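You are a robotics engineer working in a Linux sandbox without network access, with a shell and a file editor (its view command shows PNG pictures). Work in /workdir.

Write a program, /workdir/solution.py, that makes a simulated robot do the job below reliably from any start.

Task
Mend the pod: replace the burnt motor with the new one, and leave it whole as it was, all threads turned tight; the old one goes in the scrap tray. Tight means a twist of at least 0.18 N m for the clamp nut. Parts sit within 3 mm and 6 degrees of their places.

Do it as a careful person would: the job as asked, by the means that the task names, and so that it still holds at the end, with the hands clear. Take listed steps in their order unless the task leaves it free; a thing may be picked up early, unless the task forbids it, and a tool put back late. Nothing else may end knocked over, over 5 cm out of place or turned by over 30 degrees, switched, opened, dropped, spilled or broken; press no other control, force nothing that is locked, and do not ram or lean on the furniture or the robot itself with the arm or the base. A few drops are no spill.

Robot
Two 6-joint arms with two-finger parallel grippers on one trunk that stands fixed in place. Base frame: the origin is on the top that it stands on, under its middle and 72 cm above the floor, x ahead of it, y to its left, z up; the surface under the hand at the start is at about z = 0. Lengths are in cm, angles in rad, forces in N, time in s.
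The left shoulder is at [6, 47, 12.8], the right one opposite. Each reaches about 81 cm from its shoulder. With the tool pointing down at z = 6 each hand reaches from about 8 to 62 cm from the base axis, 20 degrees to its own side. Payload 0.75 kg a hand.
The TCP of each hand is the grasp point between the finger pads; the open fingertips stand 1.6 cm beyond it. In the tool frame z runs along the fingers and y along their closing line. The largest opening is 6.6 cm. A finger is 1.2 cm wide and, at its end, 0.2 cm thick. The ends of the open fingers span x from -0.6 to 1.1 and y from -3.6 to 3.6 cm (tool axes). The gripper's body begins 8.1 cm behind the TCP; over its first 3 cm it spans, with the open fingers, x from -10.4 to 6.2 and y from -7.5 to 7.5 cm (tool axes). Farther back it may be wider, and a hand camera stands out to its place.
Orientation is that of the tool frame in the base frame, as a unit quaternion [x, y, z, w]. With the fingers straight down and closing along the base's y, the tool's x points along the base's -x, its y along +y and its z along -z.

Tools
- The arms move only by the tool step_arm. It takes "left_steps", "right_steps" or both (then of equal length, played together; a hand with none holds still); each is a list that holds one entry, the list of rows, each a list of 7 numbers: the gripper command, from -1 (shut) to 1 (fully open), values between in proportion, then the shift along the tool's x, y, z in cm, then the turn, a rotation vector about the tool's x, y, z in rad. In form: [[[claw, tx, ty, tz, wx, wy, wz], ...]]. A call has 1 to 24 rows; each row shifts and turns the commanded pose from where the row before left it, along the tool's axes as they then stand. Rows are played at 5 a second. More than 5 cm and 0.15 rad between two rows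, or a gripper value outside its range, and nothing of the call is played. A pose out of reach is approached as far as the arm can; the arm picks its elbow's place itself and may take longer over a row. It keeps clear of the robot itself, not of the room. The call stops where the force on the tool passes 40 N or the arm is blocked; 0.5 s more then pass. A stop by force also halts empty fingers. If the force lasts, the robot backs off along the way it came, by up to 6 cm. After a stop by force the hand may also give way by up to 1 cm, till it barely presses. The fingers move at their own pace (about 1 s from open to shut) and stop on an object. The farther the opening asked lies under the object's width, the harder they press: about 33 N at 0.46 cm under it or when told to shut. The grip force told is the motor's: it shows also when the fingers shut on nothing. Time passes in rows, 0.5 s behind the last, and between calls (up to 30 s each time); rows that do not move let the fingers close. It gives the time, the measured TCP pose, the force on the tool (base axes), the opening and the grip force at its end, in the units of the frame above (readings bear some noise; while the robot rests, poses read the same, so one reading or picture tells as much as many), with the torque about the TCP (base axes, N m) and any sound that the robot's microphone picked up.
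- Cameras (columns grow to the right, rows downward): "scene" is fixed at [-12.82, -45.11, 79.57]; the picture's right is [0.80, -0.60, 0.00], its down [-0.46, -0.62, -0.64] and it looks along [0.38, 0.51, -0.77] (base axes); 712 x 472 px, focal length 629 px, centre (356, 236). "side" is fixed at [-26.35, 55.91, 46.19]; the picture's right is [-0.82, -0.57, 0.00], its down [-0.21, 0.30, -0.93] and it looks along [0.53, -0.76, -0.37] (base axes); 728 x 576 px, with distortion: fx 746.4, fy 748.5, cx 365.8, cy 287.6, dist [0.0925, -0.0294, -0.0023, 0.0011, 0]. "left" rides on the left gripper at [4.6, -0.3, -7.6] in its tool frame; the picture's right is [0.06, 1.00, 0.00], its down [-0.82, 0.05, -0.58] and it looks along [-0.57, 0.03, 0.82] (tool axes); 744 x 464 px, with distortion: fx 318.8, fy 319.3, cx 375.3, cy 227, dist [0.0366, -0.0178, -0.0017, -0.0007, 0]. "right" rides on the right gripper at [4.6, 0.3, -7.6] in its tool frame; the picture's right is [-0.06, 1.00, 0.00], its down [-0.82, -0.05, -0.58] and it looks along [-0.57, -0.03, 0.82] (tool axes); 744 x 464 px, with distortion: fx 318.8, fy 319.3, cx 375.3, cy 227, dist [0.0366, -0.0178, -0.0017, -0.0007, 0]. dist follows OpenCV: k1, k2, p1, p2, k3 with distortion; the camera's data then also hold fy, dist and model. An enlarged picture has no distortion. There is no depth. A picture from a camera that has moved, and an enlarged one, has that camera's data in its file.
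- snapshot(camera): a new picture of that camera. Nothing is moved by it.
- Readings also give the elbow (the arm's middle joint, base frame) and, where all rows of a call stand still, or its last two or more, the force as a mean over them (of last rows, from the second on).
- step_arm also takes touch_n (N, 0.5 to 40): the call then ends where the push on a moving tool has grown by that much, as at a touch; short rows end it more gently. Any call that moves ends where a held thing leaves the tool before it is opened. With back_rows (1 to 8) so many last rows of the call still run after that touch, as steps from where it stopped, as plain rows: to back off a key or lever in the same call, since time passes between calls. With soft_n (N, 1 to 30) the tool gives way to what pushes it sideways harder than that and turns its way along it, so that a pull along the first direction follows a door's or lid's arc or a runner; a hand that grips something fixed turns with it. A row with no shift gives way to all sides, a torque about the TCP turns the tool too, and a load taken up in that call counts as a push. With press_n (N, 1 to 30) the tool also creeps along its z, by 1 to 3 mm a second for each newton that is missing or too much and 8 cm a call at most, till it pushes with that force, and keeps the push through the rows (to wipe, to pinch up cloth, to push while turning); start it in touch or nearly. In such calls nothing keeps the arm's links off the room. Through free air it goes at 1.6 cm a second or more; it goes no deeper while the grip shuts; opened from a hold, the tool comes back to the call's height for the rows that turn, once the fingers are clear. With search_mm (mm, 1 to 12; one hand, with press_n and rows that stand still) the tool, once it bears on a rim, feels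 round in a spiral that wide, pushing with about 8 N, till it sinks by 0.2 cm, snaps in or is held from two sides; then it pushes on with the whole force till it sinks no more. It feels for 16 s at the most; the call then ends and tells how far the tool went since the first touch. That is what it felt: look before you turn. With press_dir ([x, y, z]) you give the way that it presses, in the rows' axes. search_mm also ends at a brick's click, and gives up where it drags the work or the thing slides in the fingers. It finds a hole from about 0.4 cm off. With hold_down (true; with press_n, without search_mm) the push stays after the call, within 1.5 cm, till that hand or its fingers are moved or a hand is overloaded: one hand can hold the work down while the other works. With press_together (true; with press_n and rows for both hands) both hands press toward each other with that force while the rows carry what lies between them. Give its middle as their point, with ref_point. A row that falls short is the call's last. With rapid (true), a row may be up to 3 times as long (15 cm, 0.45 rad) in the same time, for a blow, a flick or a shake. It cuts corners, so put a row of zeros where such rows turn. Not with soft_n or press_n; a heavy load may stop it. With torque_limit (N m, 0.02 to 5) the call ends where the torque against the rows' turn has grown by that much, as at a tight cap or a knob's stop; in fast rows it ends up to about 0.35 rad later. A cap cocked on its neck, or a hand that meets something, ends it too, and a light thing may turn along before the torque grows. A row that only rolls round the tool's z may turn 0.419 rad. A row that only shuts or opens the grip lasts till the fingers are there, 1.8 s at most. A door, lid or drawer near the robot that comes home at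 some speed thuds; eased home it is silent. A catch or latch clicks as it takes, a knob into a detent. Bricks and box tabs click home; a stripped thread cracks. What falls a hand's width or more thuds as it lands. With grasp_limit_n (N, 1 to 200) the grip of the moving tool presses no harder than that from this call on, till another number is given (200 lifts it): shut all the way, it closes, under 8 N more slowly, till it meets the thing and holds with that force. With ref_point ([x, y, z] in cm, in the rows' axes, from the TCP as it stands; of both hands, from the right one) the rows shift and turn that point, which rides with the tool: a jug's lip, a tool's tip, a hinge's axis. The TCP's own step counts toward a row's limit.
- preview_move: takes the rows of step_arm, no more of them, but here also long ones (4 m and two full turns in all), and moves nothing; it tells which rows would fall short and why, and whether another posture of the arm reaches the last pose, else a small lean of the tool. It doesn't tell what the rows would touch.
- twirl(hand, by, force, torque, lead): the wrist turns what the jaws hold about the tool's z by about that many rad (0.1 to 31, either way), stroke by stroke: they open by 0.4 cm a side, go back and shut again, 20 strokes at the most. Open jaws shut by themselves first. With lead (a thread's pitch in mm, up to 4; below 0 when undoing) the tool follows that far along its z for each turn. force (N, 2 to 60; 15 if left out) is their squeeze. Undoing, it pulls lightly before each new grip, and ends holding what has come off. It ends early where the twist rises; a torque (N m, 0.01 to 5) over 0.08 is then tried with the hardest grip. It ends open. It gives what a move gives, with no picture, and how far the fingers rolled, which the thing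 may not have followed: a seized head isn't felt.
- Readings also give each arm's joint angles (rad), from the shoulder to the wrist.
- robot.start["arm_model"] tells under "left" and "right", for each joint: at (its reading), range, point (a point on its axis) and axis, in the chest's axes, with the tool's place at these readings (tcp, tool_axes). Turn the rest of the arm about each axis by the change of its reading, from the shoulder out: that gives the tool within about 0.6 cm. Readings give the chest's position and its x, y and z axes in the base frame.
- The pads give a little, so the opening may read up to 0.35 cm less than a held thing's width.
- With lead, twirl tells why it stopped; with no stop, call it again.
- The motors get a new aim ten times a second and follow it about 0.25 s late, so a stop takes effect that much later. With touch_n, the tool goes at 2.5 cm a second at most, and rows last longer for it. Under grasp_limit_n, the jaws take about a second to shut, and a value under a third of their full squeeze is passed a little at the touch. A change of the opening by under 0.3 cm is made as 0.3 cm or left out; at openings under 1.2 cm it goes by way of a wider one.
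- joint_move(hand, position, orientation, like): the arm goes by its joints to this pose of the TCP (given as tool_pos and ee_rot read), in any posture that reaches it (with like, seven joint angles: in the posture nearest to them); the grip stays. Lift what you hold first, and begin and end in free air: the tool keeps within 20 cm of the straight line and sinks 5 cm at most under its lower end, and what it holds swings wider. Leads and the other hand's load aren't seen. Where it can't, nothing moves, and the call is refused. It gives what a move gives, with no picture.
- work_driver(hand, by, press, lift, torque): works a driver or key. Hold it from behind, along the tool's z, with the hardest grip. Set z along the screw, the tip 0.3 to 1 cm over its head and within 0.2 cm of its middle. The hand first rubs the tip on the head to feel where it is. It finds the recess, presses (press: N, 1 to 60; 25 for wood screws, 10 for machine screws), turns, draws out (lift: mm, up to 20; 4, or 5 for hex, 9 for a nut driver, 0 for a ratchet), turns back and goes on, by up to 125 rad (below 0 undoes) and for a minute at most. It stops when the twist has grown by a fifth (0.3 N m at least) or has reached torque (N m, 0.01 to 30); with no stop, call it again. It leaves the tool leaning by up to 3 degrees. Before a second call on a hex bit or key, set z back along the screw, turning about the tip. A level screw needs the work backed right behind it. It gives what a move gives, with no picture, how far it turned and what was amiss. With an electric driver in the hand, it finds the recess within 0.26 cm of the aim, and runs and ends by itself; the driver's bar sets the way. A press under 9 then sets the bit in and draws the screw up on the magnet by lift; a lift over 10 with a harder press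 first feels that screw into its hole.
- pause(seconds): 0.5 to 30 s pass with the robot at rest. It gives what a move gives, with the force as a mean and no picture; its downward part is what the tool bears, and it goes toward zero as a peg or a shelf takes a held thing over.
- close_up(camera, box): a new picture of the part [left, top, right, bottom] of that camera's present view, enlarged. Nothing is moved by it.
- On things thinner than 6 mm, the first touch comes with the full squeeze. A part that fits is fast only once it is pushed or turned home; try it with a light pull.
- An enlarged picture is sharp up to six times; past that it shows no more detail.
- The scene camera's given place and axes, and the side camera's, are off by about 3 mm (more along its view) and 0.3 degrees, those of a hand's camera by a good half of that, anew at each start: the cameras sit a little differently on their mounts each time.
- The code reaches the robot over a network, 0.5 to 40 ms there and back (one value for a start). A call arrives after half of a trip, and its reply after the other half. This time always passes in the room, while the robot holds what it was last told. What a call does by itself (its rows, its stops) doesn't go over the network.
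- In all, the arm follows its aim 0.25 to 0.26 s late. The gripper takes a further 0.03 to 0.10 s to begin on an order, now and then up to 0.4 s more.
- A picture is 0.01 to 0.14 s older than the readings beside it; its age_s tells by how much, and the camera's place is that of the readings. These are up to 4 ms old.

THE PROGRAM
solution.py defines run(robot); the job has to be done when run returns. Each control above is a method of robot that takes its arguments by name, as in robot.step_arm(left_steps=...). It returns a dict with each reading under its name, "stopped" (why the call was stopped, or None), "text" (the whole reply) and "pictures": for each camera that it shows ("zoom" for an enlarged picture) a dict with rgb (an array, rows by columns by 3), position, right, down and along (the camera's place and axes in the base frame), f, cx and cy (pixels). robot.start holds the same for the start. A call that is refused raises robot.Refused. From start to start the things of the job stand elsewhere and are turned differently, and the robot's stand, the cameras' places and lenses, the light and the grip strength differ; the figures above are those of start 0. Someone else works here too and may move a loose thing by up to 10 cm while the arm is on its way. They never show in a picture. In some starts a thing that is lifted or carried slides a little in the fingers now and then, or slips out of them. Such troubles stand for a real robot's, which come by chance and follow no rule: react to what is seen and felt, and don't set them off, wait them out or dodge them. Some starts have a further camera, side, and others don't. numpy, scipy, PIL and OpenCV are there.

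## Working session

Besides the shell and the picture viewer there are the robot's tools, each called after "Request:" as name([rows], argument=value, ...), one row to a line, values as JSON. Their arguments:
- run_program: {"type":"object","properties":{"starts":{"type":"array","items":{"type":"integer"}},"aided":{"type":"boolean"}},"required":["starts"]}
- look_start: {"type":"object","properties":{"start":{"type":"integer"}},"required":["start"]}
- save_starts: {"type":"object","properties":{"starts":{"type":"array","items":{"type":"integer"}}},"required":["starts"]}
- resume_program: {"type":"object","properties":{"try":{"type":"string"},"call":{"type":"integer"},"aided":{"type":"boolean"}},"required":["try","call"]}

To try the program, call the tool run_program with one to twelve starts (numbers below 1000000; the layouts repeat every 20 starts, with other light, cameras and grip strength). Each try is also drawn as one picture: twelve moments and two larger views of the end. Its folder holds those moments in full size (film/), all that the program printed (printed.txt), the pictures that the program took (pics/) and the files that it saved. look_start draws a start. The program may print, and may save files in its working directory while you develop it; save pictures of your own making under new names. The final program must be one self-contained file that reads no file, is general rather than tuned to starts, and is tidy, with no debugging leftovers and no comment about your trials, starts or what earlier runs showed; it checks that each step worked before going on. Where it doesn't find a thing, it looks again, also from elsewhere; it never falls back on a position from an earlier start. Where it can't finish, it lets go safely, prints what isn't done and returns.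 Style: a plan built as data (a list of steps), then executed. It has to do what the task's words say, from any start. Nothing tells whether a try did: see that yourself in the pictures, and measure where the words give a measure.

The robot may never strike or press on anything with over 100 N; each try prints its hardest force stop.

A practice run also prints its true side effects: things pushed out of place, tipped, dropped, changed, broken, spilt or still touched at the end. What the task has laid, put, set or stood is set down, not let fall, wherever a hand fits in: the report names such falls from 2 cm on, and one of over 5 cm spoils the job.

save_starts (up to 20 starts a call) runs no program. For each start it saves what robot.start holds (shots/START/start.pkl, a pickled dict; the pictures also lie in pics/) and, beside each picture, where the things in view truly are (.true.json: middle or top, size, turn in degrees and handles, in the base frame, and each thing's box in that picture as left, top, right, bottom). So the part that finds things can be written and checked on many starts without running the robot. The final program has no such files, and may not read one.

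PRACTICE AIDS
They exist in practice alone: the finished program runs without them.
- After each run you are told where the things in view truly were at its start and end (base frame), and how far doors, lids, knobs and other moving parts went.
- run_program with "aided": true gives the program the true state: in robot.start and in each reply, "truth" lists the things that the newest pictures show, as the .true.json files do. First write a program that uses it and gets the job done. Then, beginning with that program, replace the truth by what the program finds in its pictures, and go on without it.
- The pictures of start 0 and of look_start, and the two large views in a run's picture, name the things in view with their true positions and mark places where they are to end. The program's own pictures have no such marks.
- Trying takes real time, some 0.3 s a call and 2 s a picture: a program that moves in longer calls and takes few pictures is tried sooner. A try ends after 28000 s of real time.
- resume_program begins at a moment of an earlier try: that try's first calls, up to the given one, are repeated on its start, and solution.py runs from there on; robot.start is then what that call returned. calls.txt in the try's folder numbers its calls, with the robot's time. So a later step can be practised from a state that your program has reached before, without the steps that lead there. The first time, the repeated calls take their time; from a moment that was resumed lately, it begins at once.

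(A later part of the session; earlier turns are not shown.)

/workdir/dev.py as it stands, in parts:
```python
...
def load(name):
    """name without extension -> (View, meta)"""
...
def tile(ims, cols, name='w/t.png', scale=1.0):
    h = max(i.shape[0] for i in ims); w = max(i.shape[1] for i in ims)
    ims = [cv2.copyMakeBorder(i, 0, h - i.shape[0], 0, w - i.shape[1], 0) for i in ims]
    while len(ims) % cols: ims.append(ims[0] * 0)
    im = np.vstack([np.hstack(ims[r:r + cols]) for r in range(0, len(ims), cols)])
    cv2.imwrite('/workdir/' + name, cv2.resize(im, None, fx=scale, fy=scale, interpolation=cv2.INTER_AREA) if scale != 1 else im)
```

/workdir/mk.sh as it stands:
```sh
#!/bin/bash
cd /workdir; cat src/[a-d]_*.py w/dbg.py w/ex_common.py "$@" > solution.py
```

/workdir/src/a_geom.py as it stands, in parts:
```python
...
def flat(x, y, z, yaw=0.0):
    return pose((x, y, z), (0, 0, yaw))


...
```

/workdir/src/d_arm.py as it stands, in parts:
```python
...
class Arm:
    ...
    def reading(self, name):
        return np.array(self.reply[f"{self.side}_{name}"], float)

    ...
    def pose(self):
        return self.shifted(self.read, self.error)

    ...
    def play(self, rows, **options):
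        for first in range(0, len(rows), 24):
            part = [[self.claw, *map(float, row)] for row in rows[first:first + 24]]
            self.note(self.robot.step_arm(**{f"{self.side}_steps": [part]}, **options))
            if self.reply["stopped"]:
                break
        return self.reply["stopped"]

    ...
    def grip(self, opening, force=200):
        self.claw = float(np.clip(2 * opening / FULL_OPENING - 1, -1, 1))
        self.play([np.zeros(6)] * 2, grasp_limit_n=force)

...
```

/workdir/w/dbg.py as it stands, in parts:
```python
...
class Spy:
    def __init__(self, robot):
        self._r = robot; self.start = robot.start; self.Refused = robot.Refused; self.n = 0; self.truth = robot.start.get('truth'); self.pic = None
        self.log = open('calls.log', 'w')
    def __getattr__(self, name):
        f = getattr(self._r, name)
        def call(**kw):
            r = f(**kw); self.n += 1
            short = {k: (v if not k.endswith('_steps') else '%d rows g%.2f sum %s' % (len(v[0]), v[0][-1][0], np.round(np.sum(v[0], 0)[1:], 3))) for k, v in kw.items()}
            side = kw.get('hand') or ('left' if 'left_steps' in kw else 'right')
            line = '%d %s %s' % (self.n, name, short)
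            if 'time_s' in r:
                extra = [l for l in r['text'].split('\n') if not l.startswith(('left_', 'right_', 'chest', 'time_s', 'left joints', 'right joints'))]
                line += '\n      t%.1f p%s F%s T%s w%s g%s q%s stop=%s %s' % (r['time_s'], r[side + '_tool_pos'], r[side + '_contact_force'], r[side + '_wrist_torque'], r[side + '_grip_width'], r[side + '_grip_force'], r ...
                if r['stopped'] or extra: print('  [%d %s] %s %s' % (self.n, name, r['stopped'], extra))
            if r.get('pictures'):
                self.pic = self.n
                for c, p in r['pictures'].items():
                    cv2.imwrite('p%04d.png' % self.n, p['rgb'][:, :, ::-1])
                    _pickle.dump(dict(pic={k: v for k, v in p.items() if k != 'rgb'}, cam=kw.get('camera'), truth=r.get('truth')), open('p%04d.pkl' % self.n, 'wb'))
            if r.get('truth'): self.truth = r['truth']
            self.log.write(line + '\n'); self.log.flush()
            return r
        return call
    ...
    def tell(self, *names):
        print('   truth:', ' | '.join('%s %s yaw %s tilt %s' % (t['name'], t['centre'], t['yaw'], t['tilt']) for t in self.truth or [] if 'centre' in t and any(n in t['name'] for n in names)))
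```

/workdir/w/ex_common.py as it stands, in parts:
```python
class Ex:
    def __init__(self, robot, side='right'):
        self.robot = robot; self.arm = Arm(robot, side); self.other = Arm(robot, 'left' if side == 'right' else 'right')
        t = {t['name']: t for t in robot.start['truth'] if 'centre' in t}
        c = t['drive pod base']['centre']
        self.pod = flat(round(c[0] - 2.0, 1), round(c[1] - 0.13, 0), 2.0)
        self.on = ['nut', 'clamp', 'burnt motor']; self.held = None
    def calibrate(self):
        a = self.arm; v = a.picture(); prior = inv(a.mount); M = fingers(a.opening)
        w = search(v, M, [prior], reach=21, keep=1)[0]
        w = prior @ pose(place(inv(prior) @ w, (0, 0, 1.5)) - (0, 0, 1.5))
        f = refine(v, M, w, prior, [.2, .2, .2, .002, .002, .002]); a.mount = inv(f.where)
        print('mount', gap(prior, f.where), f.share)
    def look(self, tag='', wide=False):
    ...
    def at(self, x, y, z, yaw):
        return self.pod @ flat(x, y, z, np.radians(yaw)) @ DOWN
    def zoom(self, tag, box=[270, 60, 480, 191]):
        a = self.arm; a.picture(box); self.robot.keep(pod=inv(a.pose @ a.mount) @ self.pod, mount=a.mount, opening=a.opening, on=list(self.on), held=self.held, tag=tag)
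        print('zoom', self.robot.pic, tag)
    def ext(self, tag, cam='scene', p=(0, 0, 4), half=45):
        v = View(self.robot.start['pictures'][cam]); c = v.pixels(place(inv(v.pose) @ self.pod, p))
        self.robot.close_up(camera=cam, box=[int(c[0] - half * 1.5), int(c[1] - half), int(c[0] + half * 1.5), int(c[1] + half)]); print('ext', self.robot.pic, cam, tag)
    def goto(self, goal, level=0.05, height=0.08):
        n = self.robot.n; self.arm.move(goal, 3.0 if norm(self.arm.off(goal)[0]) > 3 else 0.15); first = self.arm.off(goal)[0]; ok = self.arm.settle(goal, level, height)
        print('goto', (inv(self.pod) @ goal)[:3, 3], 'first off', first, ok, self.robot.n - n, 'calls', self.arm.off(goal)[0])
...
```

```bash
cd /workdir && tail -40 runs/008_start0/printed.txt | cut -c1-260; ls runs/008_start0 runs/008_start0/pics | head -80; cat w/e4.py w/e5.py | head -80; cat w/ba.py
```

```text
    q6 -2.90 [ 0.11 -0.07  0.13] [-0.4 -1.8  0.2] [ 0.07  0.01 -0.06] 2.5
total turns 3.557536208817443 real 86.94000196456909
goto [2.8  0.   6.99] first off [0.07 0.12 0.47] True 9 calls [ 0.01  0.   -0.05]
look 113 at share 0.95 n 275 tcp in pod [2.76 0.08 6.94] z axis [ 0.28 -0.8 ] yaw 0.1 err [ 0.02 -0.29  0.  ] [0.34 2.13 0.12] w 3.39 sd [0.18 0.06 0.13] [0.12 0.38 0.12]
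part 114 nut  share 0.37 n 82 in pod [2.89 0.   4.41] up [-0.02 -0.25] yaw 0.0 in hand [ 0.12 -0.04 -2.53] [ 0.25 -1.06] sd [0.13 0.11 0.26] [0.68 0.96 0.06]
   truth: motor clamp [23.7, -6.0, 6.3] yaw -90.0 tilt 0 | clamp nut [26.5, -6.0, 7.3] yaw 109.0 tilt 0 | drive pod base [25.7, -5.9, 5.4] yaw -90.0 tilt 0
gripped 2.5 19.1 [ 0.11 -0.07 -0.01]
    q6 1.94 [ 0.13 -0.06 -0.01] [-0.9 -2.1  3.3] [ 0.1  -0.08 -0.08] 2.5
    q6 0.98 [ 0.13 -0.05  0.  ] [-0.4 -1.4  1.6] [ 0.21 -0.03 -0.01] 2.5
    q6 0.01 [ 0.13 -0.04  0.02] [-0.3 -0.5  2.4] [-0.02 -0.08 -0.04] 2.5
    q6 -0.95 [ 0.11 -0.03  0.02] [-0.6 -2.4  0.7] [ 0.14 -0.11 -0.04] 2.5
    q6 -1.92 [ 0.1  -0.04  0.03] [-1.8 -5.3  3.4] [ 0.15 -0.02 -0.04] 2.5
    q6 -2.89 [ 0.11 -0.04  0.04] [-2.2 -5.4  2. ] [ 0.04 -0.07 -0.07] 2.5
total turns 4.479070507719242 real 104.48696827888489
goto [2.8  0.   7.06] first off [-0.21 -0.04 -0.57] False 18 calls [0.09 0.04 0.  ]
look 143 at share 0.84 n 220 tcp in pod [ 2.9  -0.01  7.08] z axis [0.05 1.36] yaw -0.0 err [ 0.03 -0.31  0.02] [0.56 2.01 0.21] w 3.39 sd [0.18 0.06 0.17] [0.16 0.37 0.13]
part 144 nut  share 0.40 n 90 in pod [2.87 0.01 4.54] up [-0.06 -0.17] yaw 0.0 in hand [-0.03 -0.04 -2.54] [-0.02  1.19] sd [0.12 0.11 0.26] [0.63 0.95 0.06]
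   truth: motor clamp [23.7, -6.0, 6.3] yaw -90.0 tilt 0 | clamp nut [26.5, -6.0, 7.4] yaw 81.0 tilt 0 | drive pod base [25.7, -5.9, 5.4] yaw -90.0 tilt 0
gripped 2.53 18.7 [0. 0. 0.]
    q6 1.95 [-0.02 -0.04  0.02] [ 0.1  0.6 -0.2] [ 0.15  0.04 -0.03] 2.53
    q6 0.97 [-0.03 -0.05  0.03] [1.6 3.6 0.2] [-0.07  0.08 -0.03] 2.53
    q6 0.01 [ 0.   -0.04  0.04] [2.1 4.  2.2] [-0.06  0.18 -0.05] 2.53
    q6 -0.95 [ 0.01 -0.05  0.05] [0.9 1.4 0.3] [ 0.05  0.08 -0.05] 2.53
    q6 -1.92 [ 0.02 -0.03  0.07] [0.3 0.7 0.3] [ 0.01 -0.05 -0.01] 2.53
    q6 -2.89 [ 0.01 -0.02  0.09] [1.7 3.1 0.9] [ 0.07  0.01 -0.04] 2.53
total turns 5.400763966258156 real 126.46149134635925
goto [2.8  0.   7.19] first off [ 0.07 -0.14  0.52] True 7 calls [-0.03 -0.01  0.03]
look 162 at share 0.90 n 263 tcp in pod [2.81 0.06 7.21] z axis [-0.22 -1.18] yaw 0.0 err [ 0.07 -0.26  0.01] [0.19 2.17 0.21] w 3.42 sd [0.2  0.06 0.14] [0.12 0.41 0.13]
part 163 nut  share 0.41 n 91 in pod [2.87 0.02 4.62] up [-0.01 -0.05] yaw -0.0 in hand [ 0.07  0.01 -2.59] [-0.22 -1.23] sd [0.12 0.11 0.26] [0.65 0.95 0.06]
   truth: motor clamp [23.7, -6.0, 6.3] yaw -90.0 tilt 0 | clamp nut [26.5, -6.0, 7.5] yaw 54.0 tilt 0 | drive pod base [25.7, -5.9, 5.4] yaw -90.0 tilt 0
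gripped 2.5 18.5 [-0.05 -0.08 -0.03]
    q6 1.95 [-0.07 -0.09 -0.03] [-1.2 -2.4  3.6] [ 0.08 -0.09 -0.01] 2.46
    q6 0.98 [-0.09 -0.11 -0.02] [-2.1 -4.1  0.9] [ 0.19 -0.05 -0.03] 2.5
    q6 0.01 [-0.06 -0.13 -0.02] [-2.3 -4.5  3.5] [ 0.05 -0.01 -0.04] 2.5
    q6 -0.96 [-0.02 -0.13 -0.01] [-0.7 -2.2  2.2] [-0.13  0.08 -0.02] 2.46
    q6 -1.93 [ 0.02 -0.11  0.  ] [0.2 0.  4.6] [-0.02  0.   -0.02] 2.46
    q6 -2.89 [-0.01 -0.03 -0.01] [0.7 1.8 7.5] [-0.04  0.06 -0.05] 2.46
total turns 6.3219799458857215 real 141.69506192207336
look 174 end share 0.92 n 271 tcp in pod [2.89 0.07 7.19] z axis [-0.01 -1.02] yaw 2.0 err [ 0.06 -0.28  0.  ] [0.32 2.1  0.29] w 3.46 sd [0.19 0.06 0.14] [0.11 0.38 0.12]
ext 175 side tw
runs/008_start0:
calls.log
calls.txt
film
film.png
p0002.pkl
p0002.png
p0004.pkl
p0004.png
p0008.pkl
p0008.png
p0014.pkl
p0014.png
p0015.pkl
p0015.png
p0043.pkl
p0043.png
p0044.pkl
p0044.png
p0062.pkl
p0062.png
p0063.pkl
p0063.png
p0092.pkl
p0092.png
p0093.pkl
p0093.png
p0113.pkl
p0113.png
p0114.pkl
p0114.png
p0143.pkl
p0143.png
p0144.pkl
p0144.png
p0162.pkl
p0162.png
p0163.pkl
p0163.png
p0174.pkl
p0174.png
p0175.pkl
p0175.png
pics
printed.txt
solution.py

runs/008_start0/pics:
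000_left.json
000_left.png
000_right.json
000_right.png
000_scene.json
000_scene.png
000_side.json
000_side.png
002_right.json
002_right.png
005_right.json
005_right.png
010_right.json
010_right.png
017_right.json
017_right.png
018_zoom.json
018_zoom.png
053_right.json
053_right.png
054_zoom.json
054_zoom.png
076_right.json
076_right.png
077_zoom.json
077_zoom.png
113_right.json
113_right.png
114_zoom.json
114_zoom.png
137_right.json
137_right.png

def run(robot):
    robot = Spy(robot)
    x = Ex(robot); a = x.arm
    x.other.move(flat(25, 30, 28) @ DOWN)
    a.move(x.at(0, -2, 12, 90))
    q = a.joints.copy(); q0 = q.copy()
    def go(*qs, **kw):
        nonlocal q
        rows = []
        for d in qs:
            rows.append(gap(a.forward(q)[0], a.forward(q0 + d)[0])); q = q0 + d
        a.play(rows, **kw)
        return np.round((a.joints - q) * 1e3).astype(int)
    Z = np.zeros(6)
    print('still'); 
    for k in range(8): print(go(Z), a.read[:3, 3])
    print('pause')
    for k in range(3): a.note(robot.pause(seconds=3)); print(np.round((a.joints - q) * 1e3).astype(int), a.read[:3, 3])
    B = np.array([0.015, -0.04, -0.025, 0.025, 0.025, 0.025])
    for name, seq in (('fast', [1, 1, 0]), ('slow', [1, 1, .75, .5, .25, 0]), ('ease', [1, 1, .6, .35, .2, .1, .05, 0, 0]), ('rev', [-1, -1, 0])):
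        print(name)
        for k in range(9):
            off = np.ones(6) * 0.002 * max(0, k - 4)
            print(k, go(*[B * s + off for s in seq]), a.read[:3, 3])
    print('dither')
    for k in range(8):
        off = np.ones(6) * 0.002 * max(0, k - 3)
        print(k, go(*[B * 0.7 * s + off for s in (1, -.9, .8, -.7, .6, -.5, .45, -.4, .35, -.3, .25, -.2, .15, -.1, .05, 0)]), a.read[:3, 3])

def run(robot):
    robot = Spy(robot)
    x = Ex(robot); a = x.arm
    x.other.move(flat(25, 30, 28) @ DOWN)
    a.move(x.at(0, -2, 12, 90))
    def seq(name, rows, n):
        p0 = a.read.copy(); out = []; q0 = a.joints; qs = []
        for k in range(n):
            a.play(rows); out.append(gap(p0, a.read)[:3] * 100); qs.append((a.joints - q0) * 1e3)
        out = np.round(out).astype(int); qs = np.round(qs).astype(int)
        print(name)
        for i in range(3): print('   ', 'xyz'[i], ' '.join('%d' % v for v in out[:, i]))
        for i in range(6): print('   q', i, ' '.join('%d' % v for v in qs[:, i]))
    E = np.eye(6)
    seq('y +0.03', [E[1] * 0.03], 20)
    seq('y -0.03', [E[1] * -0.03], 24)
    seq('x +0.05', [E[0] * 0.05], 20)
    seq('z 8x0.025', [E[2] * 0.025] * 8, 16)
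    seq('z -0.2', [E[2] * -0.2], 16)
    seq('roll', [E[5] * 0.3] * 2, 4)
    seq('roll', [E[5] * -0.3] * 2, 4)
exec(open('/workdir/dev.py').read())
_S = Solid
class Solid(_S):
    def __init__(self, colour, points, traced=True):
        _S.__init__(self, colour, points, traced)
        self.raw = np.asarray(points, float)
        self.idx = ConvexHull(points).vertices
def bary(o, solids, where):
    """for each outline point: owner, raw index a, raw index b, t"""
    out = np.zeros((len(o.points), 3))
    for n in np.unique(o.owners):
        s = solids[n]; c = place(where, s.points)
        ring = cv2.convexHull((c[:, :2] / c[:, 2:] * 1000).astype(np.float32), returnPoints=False)[:, 0]
        a, b = ring, np.roll(ring, -1)
        P = o.points[o.owners == n]
        A, D = s.points[a], s.points[b] - s.points[a]
        t = np.clip(np.einsum('pkc,kc->pk', P[:, None] - A, D) / (D * D).sum(1), 0, 1)
        k = norm(P[:, None] - A - t[..., None] * D).argmin(1)
        out[o.owners == n] = np.c_[s.idx[a[k]], s.idx[b[k]], t[np.arange(len(P)), k]]
    return out
def rebuild(solids, owners, B):
    P = np.zeros((len(owners), 3))
    for n in np.unique(owners):
        m = owners == n; r = solids[n].raw; t = B[m, 2:3]
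        P[m] = r[B[m, 0].astype(int)] * (1 - t) + r[B[m, 1].astype(int)] * t
    return P
def bundle(model, p, free, obs, iters=(6, 4, 3, 3), psig=0.3):
    """obs: dict(view, where, prior, slack, others(fn or list), unit, arg, group, post)"""
    p = dict(p); p0 = dict(p)
    groups = {}
    for i, ob in enumerate(obs): groups.setdefault(ob.get('group', i), []).append(ob)
    gl = list(groups.values()); nf = len(free)
    for reach in iters:
        cache = {}
        def models(arg):
            if arg not in cache: cache[arg] = [model(p, arg)] + [model({**p, k: p[k] + 1e-3}, arg) for k in free]
            return cache[arg]
        N = nf + 6 * len(gl); H = np.zeros((N, N)); g = np.zeros(N); shares = []
        for gi, group in enumerate(gl):
            sl = np.arange(nf + 6 * gi, nf + 6 * gi + 6); ob0 = group[0]
            w = ob0['where']
            for ob in group:
                v, u = ob['view'], ob.get('unit', 1.0); Ms = models(ob.get('arg'))
                o = Outline(v, Ms[0], w, ob.get('others', []), 4 * u)
                if len(o.points) < 5: shares.append(0); continue
                px = v.pixels(place(w, o.points)); off, c = o.edges(v, px, round(reach * u)); B = bary(o, Ms[0], w)
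                base = rebuild(Ms[0], o.owners, B); px0 = v.pixels(place(w, base))
                f = lambda W, P: np.sum((v.pixels(place(W, P)) - px0) * o.normals, 1) / u
                J = np.column_stack([f(w, rebuild(m, o.owners, B)) / 1e-3 for m in Ms[1:]] + [f(w @ pose(k[:3], k[3:]), base) / 1e-4 for k in np.eye(6) * 1e-4])
                r = off / u; wt = np.clip(2 * c - 0.3, 0, 1) / (1 + (r / (reach / 3)) ** 2) ** 2 * ob.get('w', 1)
                ix = np.r_[np.arange(nf), sl]
                H[np.ix_(ix, ix)] += J.T @ (J * wt[:, None]); g[ix] += J.T @ (wt * r)
                shares.append(((np.abs(r) < 1.2) & (c > 0.25)).mean())
            s2 = np.square(ob0['slack']); H[sl, sl] += 1 / s2; g[sl] += gap(w, ob0['prior']) / s2
        H[np.arange(nf), np.arange(nf)] += 1 / psig ** 2; g[:nf] += np.array([p0[k] - p[k] for k in free]) / psig ** 2
        d = np.linalg.solve(H, g); sd = np.sqrt(np.diag(np.linalg.inv(H)))
        for k, x in zip(free, d): p[k] += x
        for gi, group in enumerate(gl):
            x = d[nf + 6 * gi: nf + 6 * gi + 6]; w = group[0]['where'] @ pose(x[:3], x[3:])
            for ob in group: ob['where'] = w
        print('reach', reach, 'share', np.round(np.mean(shares), 3))
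    print(', '.join('%s=%.3f(%.3f)' % (k, p[k], s) for k, s in zip(free, sd)))
    return p
```

View /workdir/start0/pics/000_scene.png

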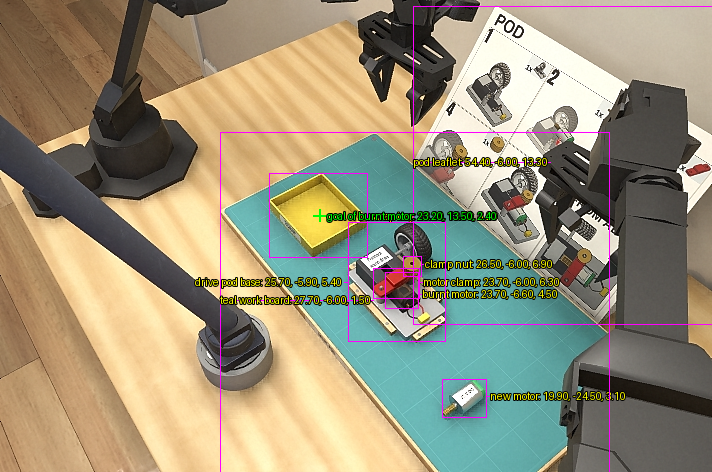

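```bash
cd /workdir && tail -22 runs/008_start0/calls.txt | cut -c1-200; tail -30 runs/008_start0/calls.log | cut -c1-260; python3 -c "
import pickle
d=pickle.load(open('shots/0/start.pkl','rb')); print(d.keys()); print(d['arm_model']['right'])"
```

```text
154 216.5 s step_arm
155 217.2 s step_arm
156 218.8 s step_arm
157 220.3 s step_arm
158 221.6 s step_arm
159 222.5 s step_arm
160 223.5 s step_arm
161 224.4 s step_arm
162 224.4 s snapshot
163 224.6 s close_up
164 226.4 s step_arm
165 228.0 s step_arm
166 229.6 s step_arm
167 231.1 s step_arm
168 232.7 s step_arm
169 234.2 s step_arm
170 235.7 s step_arm
171 237.2 s step_arm
172 238.8 s step_arm
173 242.1 s step_arm
174 242.1 s snapshot
175 242.3 s close_up
159 step_arm {'right_steps': '2 rows g0.03 sum [ 0.04 -0.06 -0.    0.    0.    0.01]'}
      t222.5 p[26.53, -5.66, 9.21] F[-1.0, -2.1, -0.4] T[-0.03, 0.04, 0.0] w3.42 g0.1 q[1.129, 0.414, 0.0, 1.452, -0.045, 1.281, 1.145] stop=None []
160 step_arm {'right_steps': '2 rows g0.03 sum [ 0.07  0.   -0.   -0.    0.    0.  ]'}
      t223.5 p[26.4, -5.67, 9.2] F[-2.5, -4.3, -1.2] T[0.06, -0.08, -0.02] w3.42 g0.1 q[1.129, 0.414, 0.0, 1.45, -0.04, 1.285, 1.143] stop=None []
161 step_arm {'right_steps': '2 rows g0.03 sum [-0.08 -0.02 -0.    0.   -0.   -0.  ]'}
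      t224.4 p[26.44, -5.68, 9.2] F[-1.2, -3.2, -0.9] T[0.05, -0.02, 0.0] w3.42 g0.0 q[1.129, 0.414, 0.0, 1.45, -0.042, 1.285, 1.143] stop=None []
162 snapshot {'camera': 'right'}
163 close_up {'camera': 'right', 'box': [275, 114, 465, 232]}
164 step_arm {'right_steps': '6 rows g0.03 sum [0.   0.   0.   0.   0.   1.76]'}
      t226.4 p[26.55, -5.58, 9.23] F[0.4, 0.7, 1.3] T[-0.09, 0.06, -0.02] w3.42 g0.1 q[1.129, 0.415, 0.0, 1.45, -0.045, 1.278, 2.892] stop=None []
165 step_arm {'right_steps': '2 rows g-1.00 sum [0. 0. 0. 0. 0. 0.]', 'grasp_limit_n': 20}
      t228.0 p[26.5, -5.66, 9.2] F[-0.9, 0.3, 2.7] T[-0.01, 0.08, -0.01] w2.5 g18.5 q[1.129, 0.415, 0.0, 1.45, -0.045, 1.283, 2.899] stop=None []
166 step_arm {'right_steps': '5 rows g-1.00 sum [ 0.    0.   -0.02  0.    0.   -0.97]'}
      t229.6 p[26.48, -5.67, 9.2] F[-1.2, -2.4, 3.6] T[0.08, -0.09, -0.01] w2.46 g18.4 q[1.129, 0.415, 0.0, 1.45, -0.044, 1.283, 1.948] stop=None []
167 step_arm {'right_steps': '5 rows g-1.00 sum [ 0.    0.   -0.02  0.    0.   -0.97]'}
      t231.1 p[26.46, -5.69, 9.21] F[-2.1, -4.1, 0.9] T[0.19, -0.05, -0.03] w2.5 g18.1 q[1.129, 0.415, 0.0, 1.45, -0.045, 1.285, 0.976] stop=None []
168 step_arm {'right_steps': '5 rows g-1.00 sum [ 0.    0.   -0.02  0.    0.   -0.97]'}
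      t232.7 p[26.49, -5.71, 9.21] F[-2.3, -4.5, 3.5] T[0.05, -0.01, -0.04] w2.5 g18.0 q[1.129, 0.415, 0.0, 1.45, -0.047, 1.286, 0.014] stop=None []
169 step_arm {'right_steps': '5 rows g-1.00 sum [ 0.    0.   -0.02  0.    0.   -0.97]'}
      t234.2 p[26.53, -5.71, 9.22] F[-0.7, -2.2, 2.2] T[-0.13, 0.08, -0.02] w2.46 g17.6 q[1.129, 0.415, 0.0, 1.45, -0.049, 1.285, -0.956] stop=None []
170 step_arm {'right_steps': '5 rows g-1.00 sum [ 0.    0.   -0.02  0.    0.   -0.97]'}
      t235.7 p[26.57, -5.69, 9.23] F[0.2, 0.0, 4.6] T[-0.02, 0.0, -0.02] w2.46 g17.6 q[1.127, 0.415, 0.0, 1.449, -0.047, 1.285, -1.93] stop=None []
171 step_arm {'right_steps': '5 rows g-1.00 sum [ 0.    0.   -0.02  0.    0.   -0.97]'}
      t237.2 p[26.54, -5.61, 9.22] F[0.7, 1.8, 7.5] T[-0.04, 0.06, -0.05] w2.46 g17.7 q[1.129, 0.415, 0.0, 1.45, -0.045, 1.281, -2.889] stop=None []
172 step_arm {'right_steps': '2 rows g0.03 sum [0. 0. 0. 0. 0. 0.]', 'grasp_limit_n': 200}
      t238.8 p[26.53, -5.63, 9.22] F[-0.1, -2.0, -1.7] T[0.12, -0.08, 0.01] w3.46 g0.0 q[1.127, 0.415, 0.0, 1.45, -0.045, 1.281, -2.89] stop=None []
173 step_arm {'right_steps': '14 rows g0.03 sum [0.   0.   0.   0.   0.   4.02]'}
      t242.1 p[26.53, -5.65, 9.19] F[-0.2, -0.9, 0.0] T[-0.01, -0.02, -0.03] w3.46 g0.1 q[1.129, 0.415, 0.0, 1.45, -0.045, 1.281, 1.11] stop=None []
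174 snapshot {'camera': 'right'}
175 close_up {'camera': 'side', 'box': [248, 308, 383, 398]}
dict_keys(['stopped', 'text', 'time_s', 'left_tool_pos', 'left_ee_rot', 'left_contact_force', 'left_wrist_torque', 'left_grip_width', 'left_grip_force', 'left_joint angles', 'left_elbow', 'right_tool_pos', 'right_ee_rot', 'right_contact_force', 'right_wrist_torque', 'right_grip_width', 'right_grip_force', 'right_joint angles', 'right_elbow', 'chest position', 'chest axes', 'pictures', 'arm_model'])
{'at': [0.67457, -0.01082, 0.0, 1.52751, -0.00105, 1.63694, 0.67248], 'range': [[-3.05433, 3.05433], [-1.81514, 1.22173], [0.0, 0.0], [0.03491, 3.10669], [-3.05433, 3.05433], [-1.8326, 2.19911], [-3.05433, 3.05433]], 'point': [[6.0, -47.0, -4.8], [6.0, -47.0, 0.0], [6.0, -47.0, 0.0], [10.4, -43.49, 30.07], [25.99, -31.01, 31.15], [33.79, -24.78, 31.69], [33.7, -24.86, 21.22]], 'axis': [[0.0, 0.0, 1.0], [-0.6245, 0.781, 0.0], [0.0, 0.0, 0.0], [-0.6245, 0.781, 0.0], [0.7798, 0.6236, 0.0542], [-0.6245, 0.781, -0.001], [-0.0087, -0.0082, -0.9999]], 'slides': [False, False, False, False, False, False, False], 'tcp': [33.62, -24.94, 11.72], 'tool_axes': [[-1.0, -0.0011, 0.0079], [-0.0012, 1.0, -0.0082], [-0.0079, -0.0082, -0.9999]]}
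```

```bash
cd /workdir && python3 -c "
exec(open('dev.py').read())
ims=[cv2.imread('runs/008_start0/p%04d.png'%n) for n in (162,163,174,175)]
tile(ims,2)"
```

```text
(no output)
```

View /workdir/w/t.png

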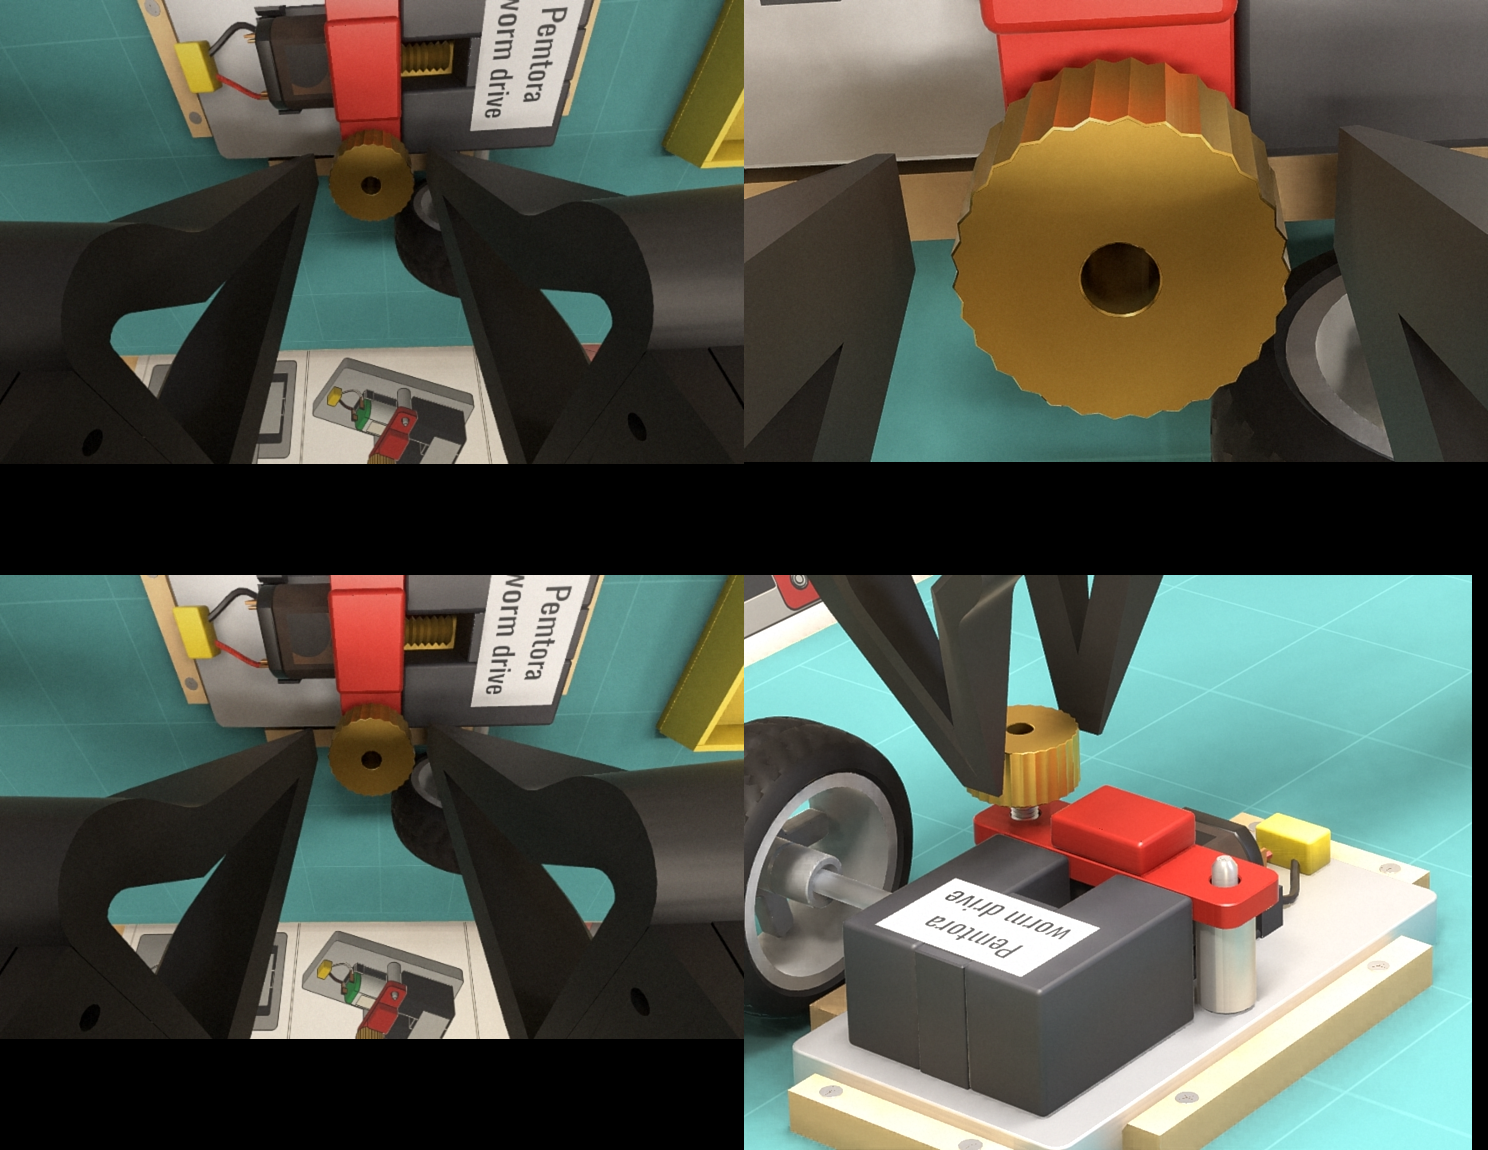

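```bash
cd /workdir && python3 - <<'E'
import re
s=open('w/dbg.py').read()
s=s.replace("self._r = robot; self.start = robot.start;","self._r = robot; self.start = robot.start if 'arm_model' in robot.start and 'scene' in robot.start.get('pictures', {}) else self.merged(robot.start);")
s=s.replace("self.truth = robot.start.get('truth')","self.truth = self.start.get('truth')")
s=s.replace("    def __getattr__","""    def merged(self, start):
        print('resumed with keys', list(start))
        d = _pickle.load(open('/workdir/shots/%d/start.pkl' % START, 'rb')); d.update({k: v for k, v in start.items() if k != 'pictures'}); return d
    def __getattr__""")
open('w/dbg.py','w').write(s)
s=open('w/ex_common.py').read()
s=s.replace("""        t = {t['name']: t for t in robot.start['truth'] if 'centre' in t}
        c = t['drive pod base']['centre']
        self.pod = flat(round(c[0] - 2.0, 1), round(c[1] - 0.13, 0), 2.0)
""","""        self.pod = flat(*{0: (23.7, -6), 1: (33.7, -6), 6: (28.7, 9), 5: (28.7, 4), 17: (33.7, -1)}[START], 2.0)
""")
open('w/ex_common.py','w').write(s)
E
cat > w/e6.py <<'E'
START = 0
def run(robot):
    robot = Spy(robot); t0 = _time.time()
    x = Ex(robot); a = x.arm; a.claw = 0.03
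    a.error = np.r_[0.06, -0.28, 0, np.radians([0.32, 2.1, 0.29])]
    x.calibrate(); x.on = ['clamp', 'burnt motor']
    x.look('first')
    a.grip(0, 20); p0 = a.pose
    def say(t): print('   ', t, 'q6 %.2f' % a.joints[5], a.pose[:3, 3] - p0[:3, 3], a.reading('contact_force'), a.reading('wrist_torque'), a.opening)
    for i in range(6):
        a.play([[0, 0, -0.06, 0, 0, 0]] * 4); say('lift')
    x.look('lifted'); x.zoom('nut'); x.ext('lifted', 'side'); robot.tell('nut', 'clamp', 'base')
    x.goto(x.at(2.8, 0, 9.5, 0), 0.2, 0.3); x.look('high'); x.zoom('nut')
    x.goto(x.at(-8.5, -5, 9.5, 0), 0.3, 0.4); x.zoom('nut')
    x.goto(x.at(-8.5, -5, 3.5, 0), 0.3, 0.4); x.look('low'); p0 = a.pose
    for i in range(8):
        a.play([[0, 0, 0.08, 0, 0, 0]] * 4); say('sink')
    robot.tell('nut'); a.grip(3.6); say('opened'); x.look('set'); x.zoom('nut'); robot.tell('nut')
    x.goto(x.at(-8.5, -5, 9.5, 0), 0.3, 0.4); x.look('over nut')
    x.goto(x.at(0, 0, 9, 0), 0.2, 0.3); x.look('over clamp'); x.zoom('clamp', [240, 0, 510, 168]); x.ext('bare stud', 'side')
E
./mk.sh w/e6.py
```

```text
(no output)
```

Request:
resume_program(try="008_start0", call=173, aided=true)

```text
start 0: the program ran to its end; ended at 292 s after 43 calls; force stops 0; side effects: none; picture: runs/009_start0/film.png
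truly, at the start (base frame, cm): new motor middle [19.9, -24.5, 3.1], turned 0.0 degrees; motor clamp middle [23.7, -6.0, 6.3], turned -90.0 degrees; clamp nut middle [26.5, -6.0, 6.9], turned -90.0 degrees; burnt motor middle [23.7, -6.6, 4.5], turned -90.0 degrees; scrap tray top [23.2, 13.5, 2.4], turned -90.0 degrees; scrap tray middle [23.2, 13.5, 3.2], turned -90.0 degrees; drive pod base middle [25.7, -5.9, 5.4], turned -90.0 degrees; teal work board middle [27.7, -6.0, 1.5], turned -90.0 degrees; pod leaflet middle [54.4, -6.0, 13.3], turned -90.0 degrees
truly, at the end (base frame, cm): new motor middle [19.9, -24.5, 3.1], turned 0.0 degrees; motor clamp middle [23.7, -6.0, 6.3], turned -90.0 degrees; clamp nut middle [15.2, -11.0, 2.8], turned 21.0 degrees; burnt motor middle [23.7, -6.6, 4.5], turned -90.0 degrees; scrap tray top [23.2, 13.5, 2.4], turned -90.0 degrees; drive pod base middle [25.7, -5.9, 5.4], turned -90.0 degrees; teal work board middle [27.7, -6.0, 1.5], turned -90.0 degrees; scrap tray middle [23.2, 13.5, 3.2], turned -90.0 degrees; pod leaflet middle [54.4, -6.0, 13.3], turned -90.0 degrees

ext 12 side lifted
   truth: motor clamp [23.7, -6.0, 6.3] yaw -90.0 tilt 0 | clamp nut [26.4, -6.2, 8.1] yaw 23.0 tilt 1 | drive pod base [25.7, -5.9, 5.4] yaw -90.0 tilt 0
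goto [2.8 0.  9.5] first off [-0.09 -0.02 -0.16] True 1 calls [-0.09 -0.02 -0.16]
look 14 high share 0.87 n 235 tcp in pod [2.68 0.02 9.33] z axis [-0.15 -0.51] yaw 0.2 err [-0.   -0.22 -0.09] [0.17 2.1  0.28] w 2.5 sd [0.25 0.07 0.2 ] [0.15 0.51 0.16]
zoom 15 nut
goto [-8.5 -5.   9.5] first off [0.49 0.14 0.5 ] True 3 calls [0.15 0.01 0.35]
zoom 19 nut
  [20 step_arm] None ["right hand out of reach, approached as far as the arm can: row 2 (row 2: the arm would meet the robot's body; short by 1.3 cm and 0.0 rad)"]
goto [-8.5 -5.   3.5] first off [0.07 0.1  3.79] True 3 calls [-0.    0.2  -0.16]
look 23 low share 0.75 n 79 tcp in pod [-8.48 -4.98  3.42] z axis [ 0.13 -0.13] yaw -0.9 err [ 0.02 -0.4  -0.01] [ 0.01  2.05 -0.43] w 2.5 sd [1.63 0.42 1.88] [0.88 0.76 0.41]
    sink q6 1.37 [-0.04 -0.02 -0.47] [0.2 1.  1.4] [-0.12  0.05 -0.01] 2.5
    sink q6 1.37 [-0.05 -0.17 -0.75] [-0.2  2.   0.8] [-0.12  0.04 -0.05] 2.5
    sink q6 1.37 [-0.06 -0.1  -1.04] [0.8 0.7 4.3] [-0.14  0.02  0.01] 2.5
    sink q6 1.37 [-0.06 -0.08 -1.07] [-0.5 -1.5 12.4] [-0.16  0.06 -0.04] 2.5
    sink q6 1.37 [-0.04 -0.05 -1.14] [-1.1 -4.4 14. ] [-0.25  0.07 -0.01] 2.5
    sink q6 1.37 [ 0.01 -0.08 -1.5 ] [-1.4 -6.4 14.2] [-0.25  0.07 -0.02] 2.5
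    sink q6 1.37 [ 0.02 -0.03 -1.78] [-1.4 -5.1 12.7] [-0.19  0.05  0.03] 2.5
    sink q6 1.37 [ 0.02 -0.02 -1.84] [-1.1 -6.6 25.2] [-0.5   0.17  0.02] 2.5
   truth: clamp nut [15.2, -11.0, 2.8] yaw 21.0 tilt 0
    opened q6 1.37 [ 0.02  0.   -1.84] [-0.5  1.9  1.2] [-0.04  0.    0.02] 3.58
look 33 set share 0.67 n 85 tcp in pod [-8.45 -5.01  1.6 ] z axis [0.42 0.41] yaw -0.9 err [ 0.03 -0.43  0.01] [ 0.08  1.87 -0.51] w 3.58 sd [1.2  0.34 1.23] [0.64 0.49 0.34]
zoom 34 nut
   truth: clamp nut [15.2, -11.0, 2.8] yaw 21.0 tilt 0
goto [-8.5 -5.   9.5] first off [ 0.15 -0.42 -1.32] True 2 calls [-0.18  0.16  0.02]
look 37 over nut share 0.83 n 85 tcp in pod [-8.68 -4.76  9.56] z axis [-1.   -0.27] yaw 0.7 err [ 0.01 -0.35  0.05] [-0.05  2.26 -0.19] w 3.58 sd [1.62 0.48 2.52] [0.95 1.25 0.48]
goto [0. 0. 9.] first off [0.06 0.04 0.37] True 3 calls [0.14 0.12 0.07]
look 41 over clamp share 0.92 n 264 tcp in pod [0.16 0.17 8.92] z axis [0.33 0.76] yaw 0.3 err [ 0.04 -0.28 -0.1 ] [0.07 2.19 0.19] w 3.58 sd [0.11 0.07 0.18] [0.16 0.22 0.12]
zoom 42 clamp
ext 43 side bare stud
```

```bash
cd /workdir && head -16 runs/009_start0/printed.txt | cut -c1-220; ls runs/009_start0; grep -A1 -E '^(20|21|22) ' runs/009_start0/calls.log | cut -c1-400;  python3 -c "
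exec(open('dev.py').read())
ims=[cv2.imread('runs/009_start0/p%04d.png'%n) for n in (12,15,33,34,41,43)]
tile(ims,2)"
```

```text
resumed with keys ['stopped', 'text', 'time_s', 'left_tool_pos', 'left_ee_rot', 'left_contact_force', 'left_wrist_torque', 'left_grip_width', 'left_grip_force', 'left_joint angles', 'left_elbow', 'right_tool_pos', 'right
mount [ 0.19 -0.1   0.02 -0.    0.    0.  ] 0.37735849056603776
look 2 first share 0.91 n 272 tcp in pod [2.88 0.06 7.11] z axis [-0.08 -1.01] yaw 1.7 err [ 0.02 -0.27 -0.08] [0.34 2.16 0.01] w 3.46 sd [0.18 0.06 0.14] [0.12 0.38 0.13]
    lift q6 1.12 [-0.02 -0.03  0.  ] [-0.6 -1.8 -0.7] [0.08 0.01 0.01] 2.5
    lift q6 1.12 [-0.07 -0.03  0.02] [ 1.6  1.7 -2.2] [ 0.16 -0.13  0.02] 2.5
    lift q6 1.12 [-0.1  -0.02  0.16] [ 0.5  0.2 -2.5] [ 0.18 -0.14 -0.01] 2.5
    lift q6 1.12 [-0.15 -0.07  0.31] [-1.9 -1.6 -1.4] [ 0.09 -0.04 -0.02] 2.5
    lift q6 1.12 [-0.15 -0.1   0.47] [-1.1 -3.2 -3.3] [ 0.07 -0.1  -0.05] 2.5
    lift q6 1.12 [-0.17 -0.13  0.52] [-0.2 -1.4 -1.5] [ 0.12 -0.08  0.  ] 2.5
look 10 lifted share 0.89 n 256 tcp in pod [ 2.76 -0.06  7.63] z axis [-0.44 -1.99] yaw 1.3 err [ 0.04 -0.25 -0.08] [0.17 2.19 0.27] w 2.5 sd [0.26 0.07 0.16] [0.13 0.52 0.15]
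zoom 11 nut
ext 12 side lifted
   truth: motor clamp [23.7, -6.0, 6.3] yaw -90.0 tilt 0 | clamp nut [26.4, -6.2, 8.1] yaw 23.0 tilt 1 | drive pod base [25.7, -5.9, 5.4] yaw -90.0 tilt 0
goto [2.8 0.  9.5] first off [-0.09 -0.02 -0.16] True 1 calls [-0.09 -0.02 -0.16]
look 14 high share 0.87 n 235 tcp in pod [2.68 0.02 9.33] z axis [-0.15 -0.51] yaw 0.2 err [-0.   -0.22 -0.09] [0.17 2.1  0.28] w 2.5 sd [0.25 0.07 0.2 ] [0.15 0.51 0.16]
zoom 15 nut
calls.log
calls.txt
film
film.png
p0001.pkl
p0001.png
p0002.pkl
p0002.png
p0010.pkl
p0010.png
p0011.pkl
p0011.png
p0012.pkl
p0012.png
p0014.pkl
p0014.png
p0015.pkl
p0015.png
p0019.pkl
p0019.png
p0023.pkl
p0023.png
p0033.pkl
p0033.png
p0034.pkl
p0034.png
p0037.pkl
p0037.png
p0041.pkl
p0041.png
p0042.pkl
p0042.png
p0043.pkl
p0043.png
pics
printed.txt
solution.py
20 step_arm {'right_steps': '3 rows g-1.00 sum [ 0.33  0.13  6.33 -0.    0.    0.01]'}
      t262.0 p[15.27, -10.69, 9.38] F[0.6, 0.7, 2.1] T[-0.11, 0.05, -0.03] w2.5 g18.2 q[1.34, 0.133, 0.0, 1.864, -0.042, 1.131, 1.358] stop=None ["right hand out of reach, approached as far as the arm can: row 2 (row 2: the arm would meet the robot's body; short by 1.3 cm and 0.0 rad)"]
21 step_arm {'right_steps': '24 rows g-1.00 sum [ 0.18 -0.1   3.34  0.01  0.    0.01]'}
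      t267.4 p[15.19, -10.64, 5.81] F[0.6, 1.3, 1.5] T[-0.1, 0.02, 0.0] w2.5 g18.2 q[1.342, 0.19, 0.0, 1.918, -0.042, 1.026, 1.37] stop=None []
22 step_arm {'right_steps': '3 rows g-1.00 sum [ 0.02 -0.01  0.44  0.    0.    0.  ]'}
      t268.5 p[15.2, -10.58, 5.43] F[0.5, 0.2, 1.2] T[-0.05, 0.03, -0.01] w2.5 g18.5 q[1.342, 0.201, 0.0, 1.918, -0.044, 1.016, 1.372] stop=None []
```

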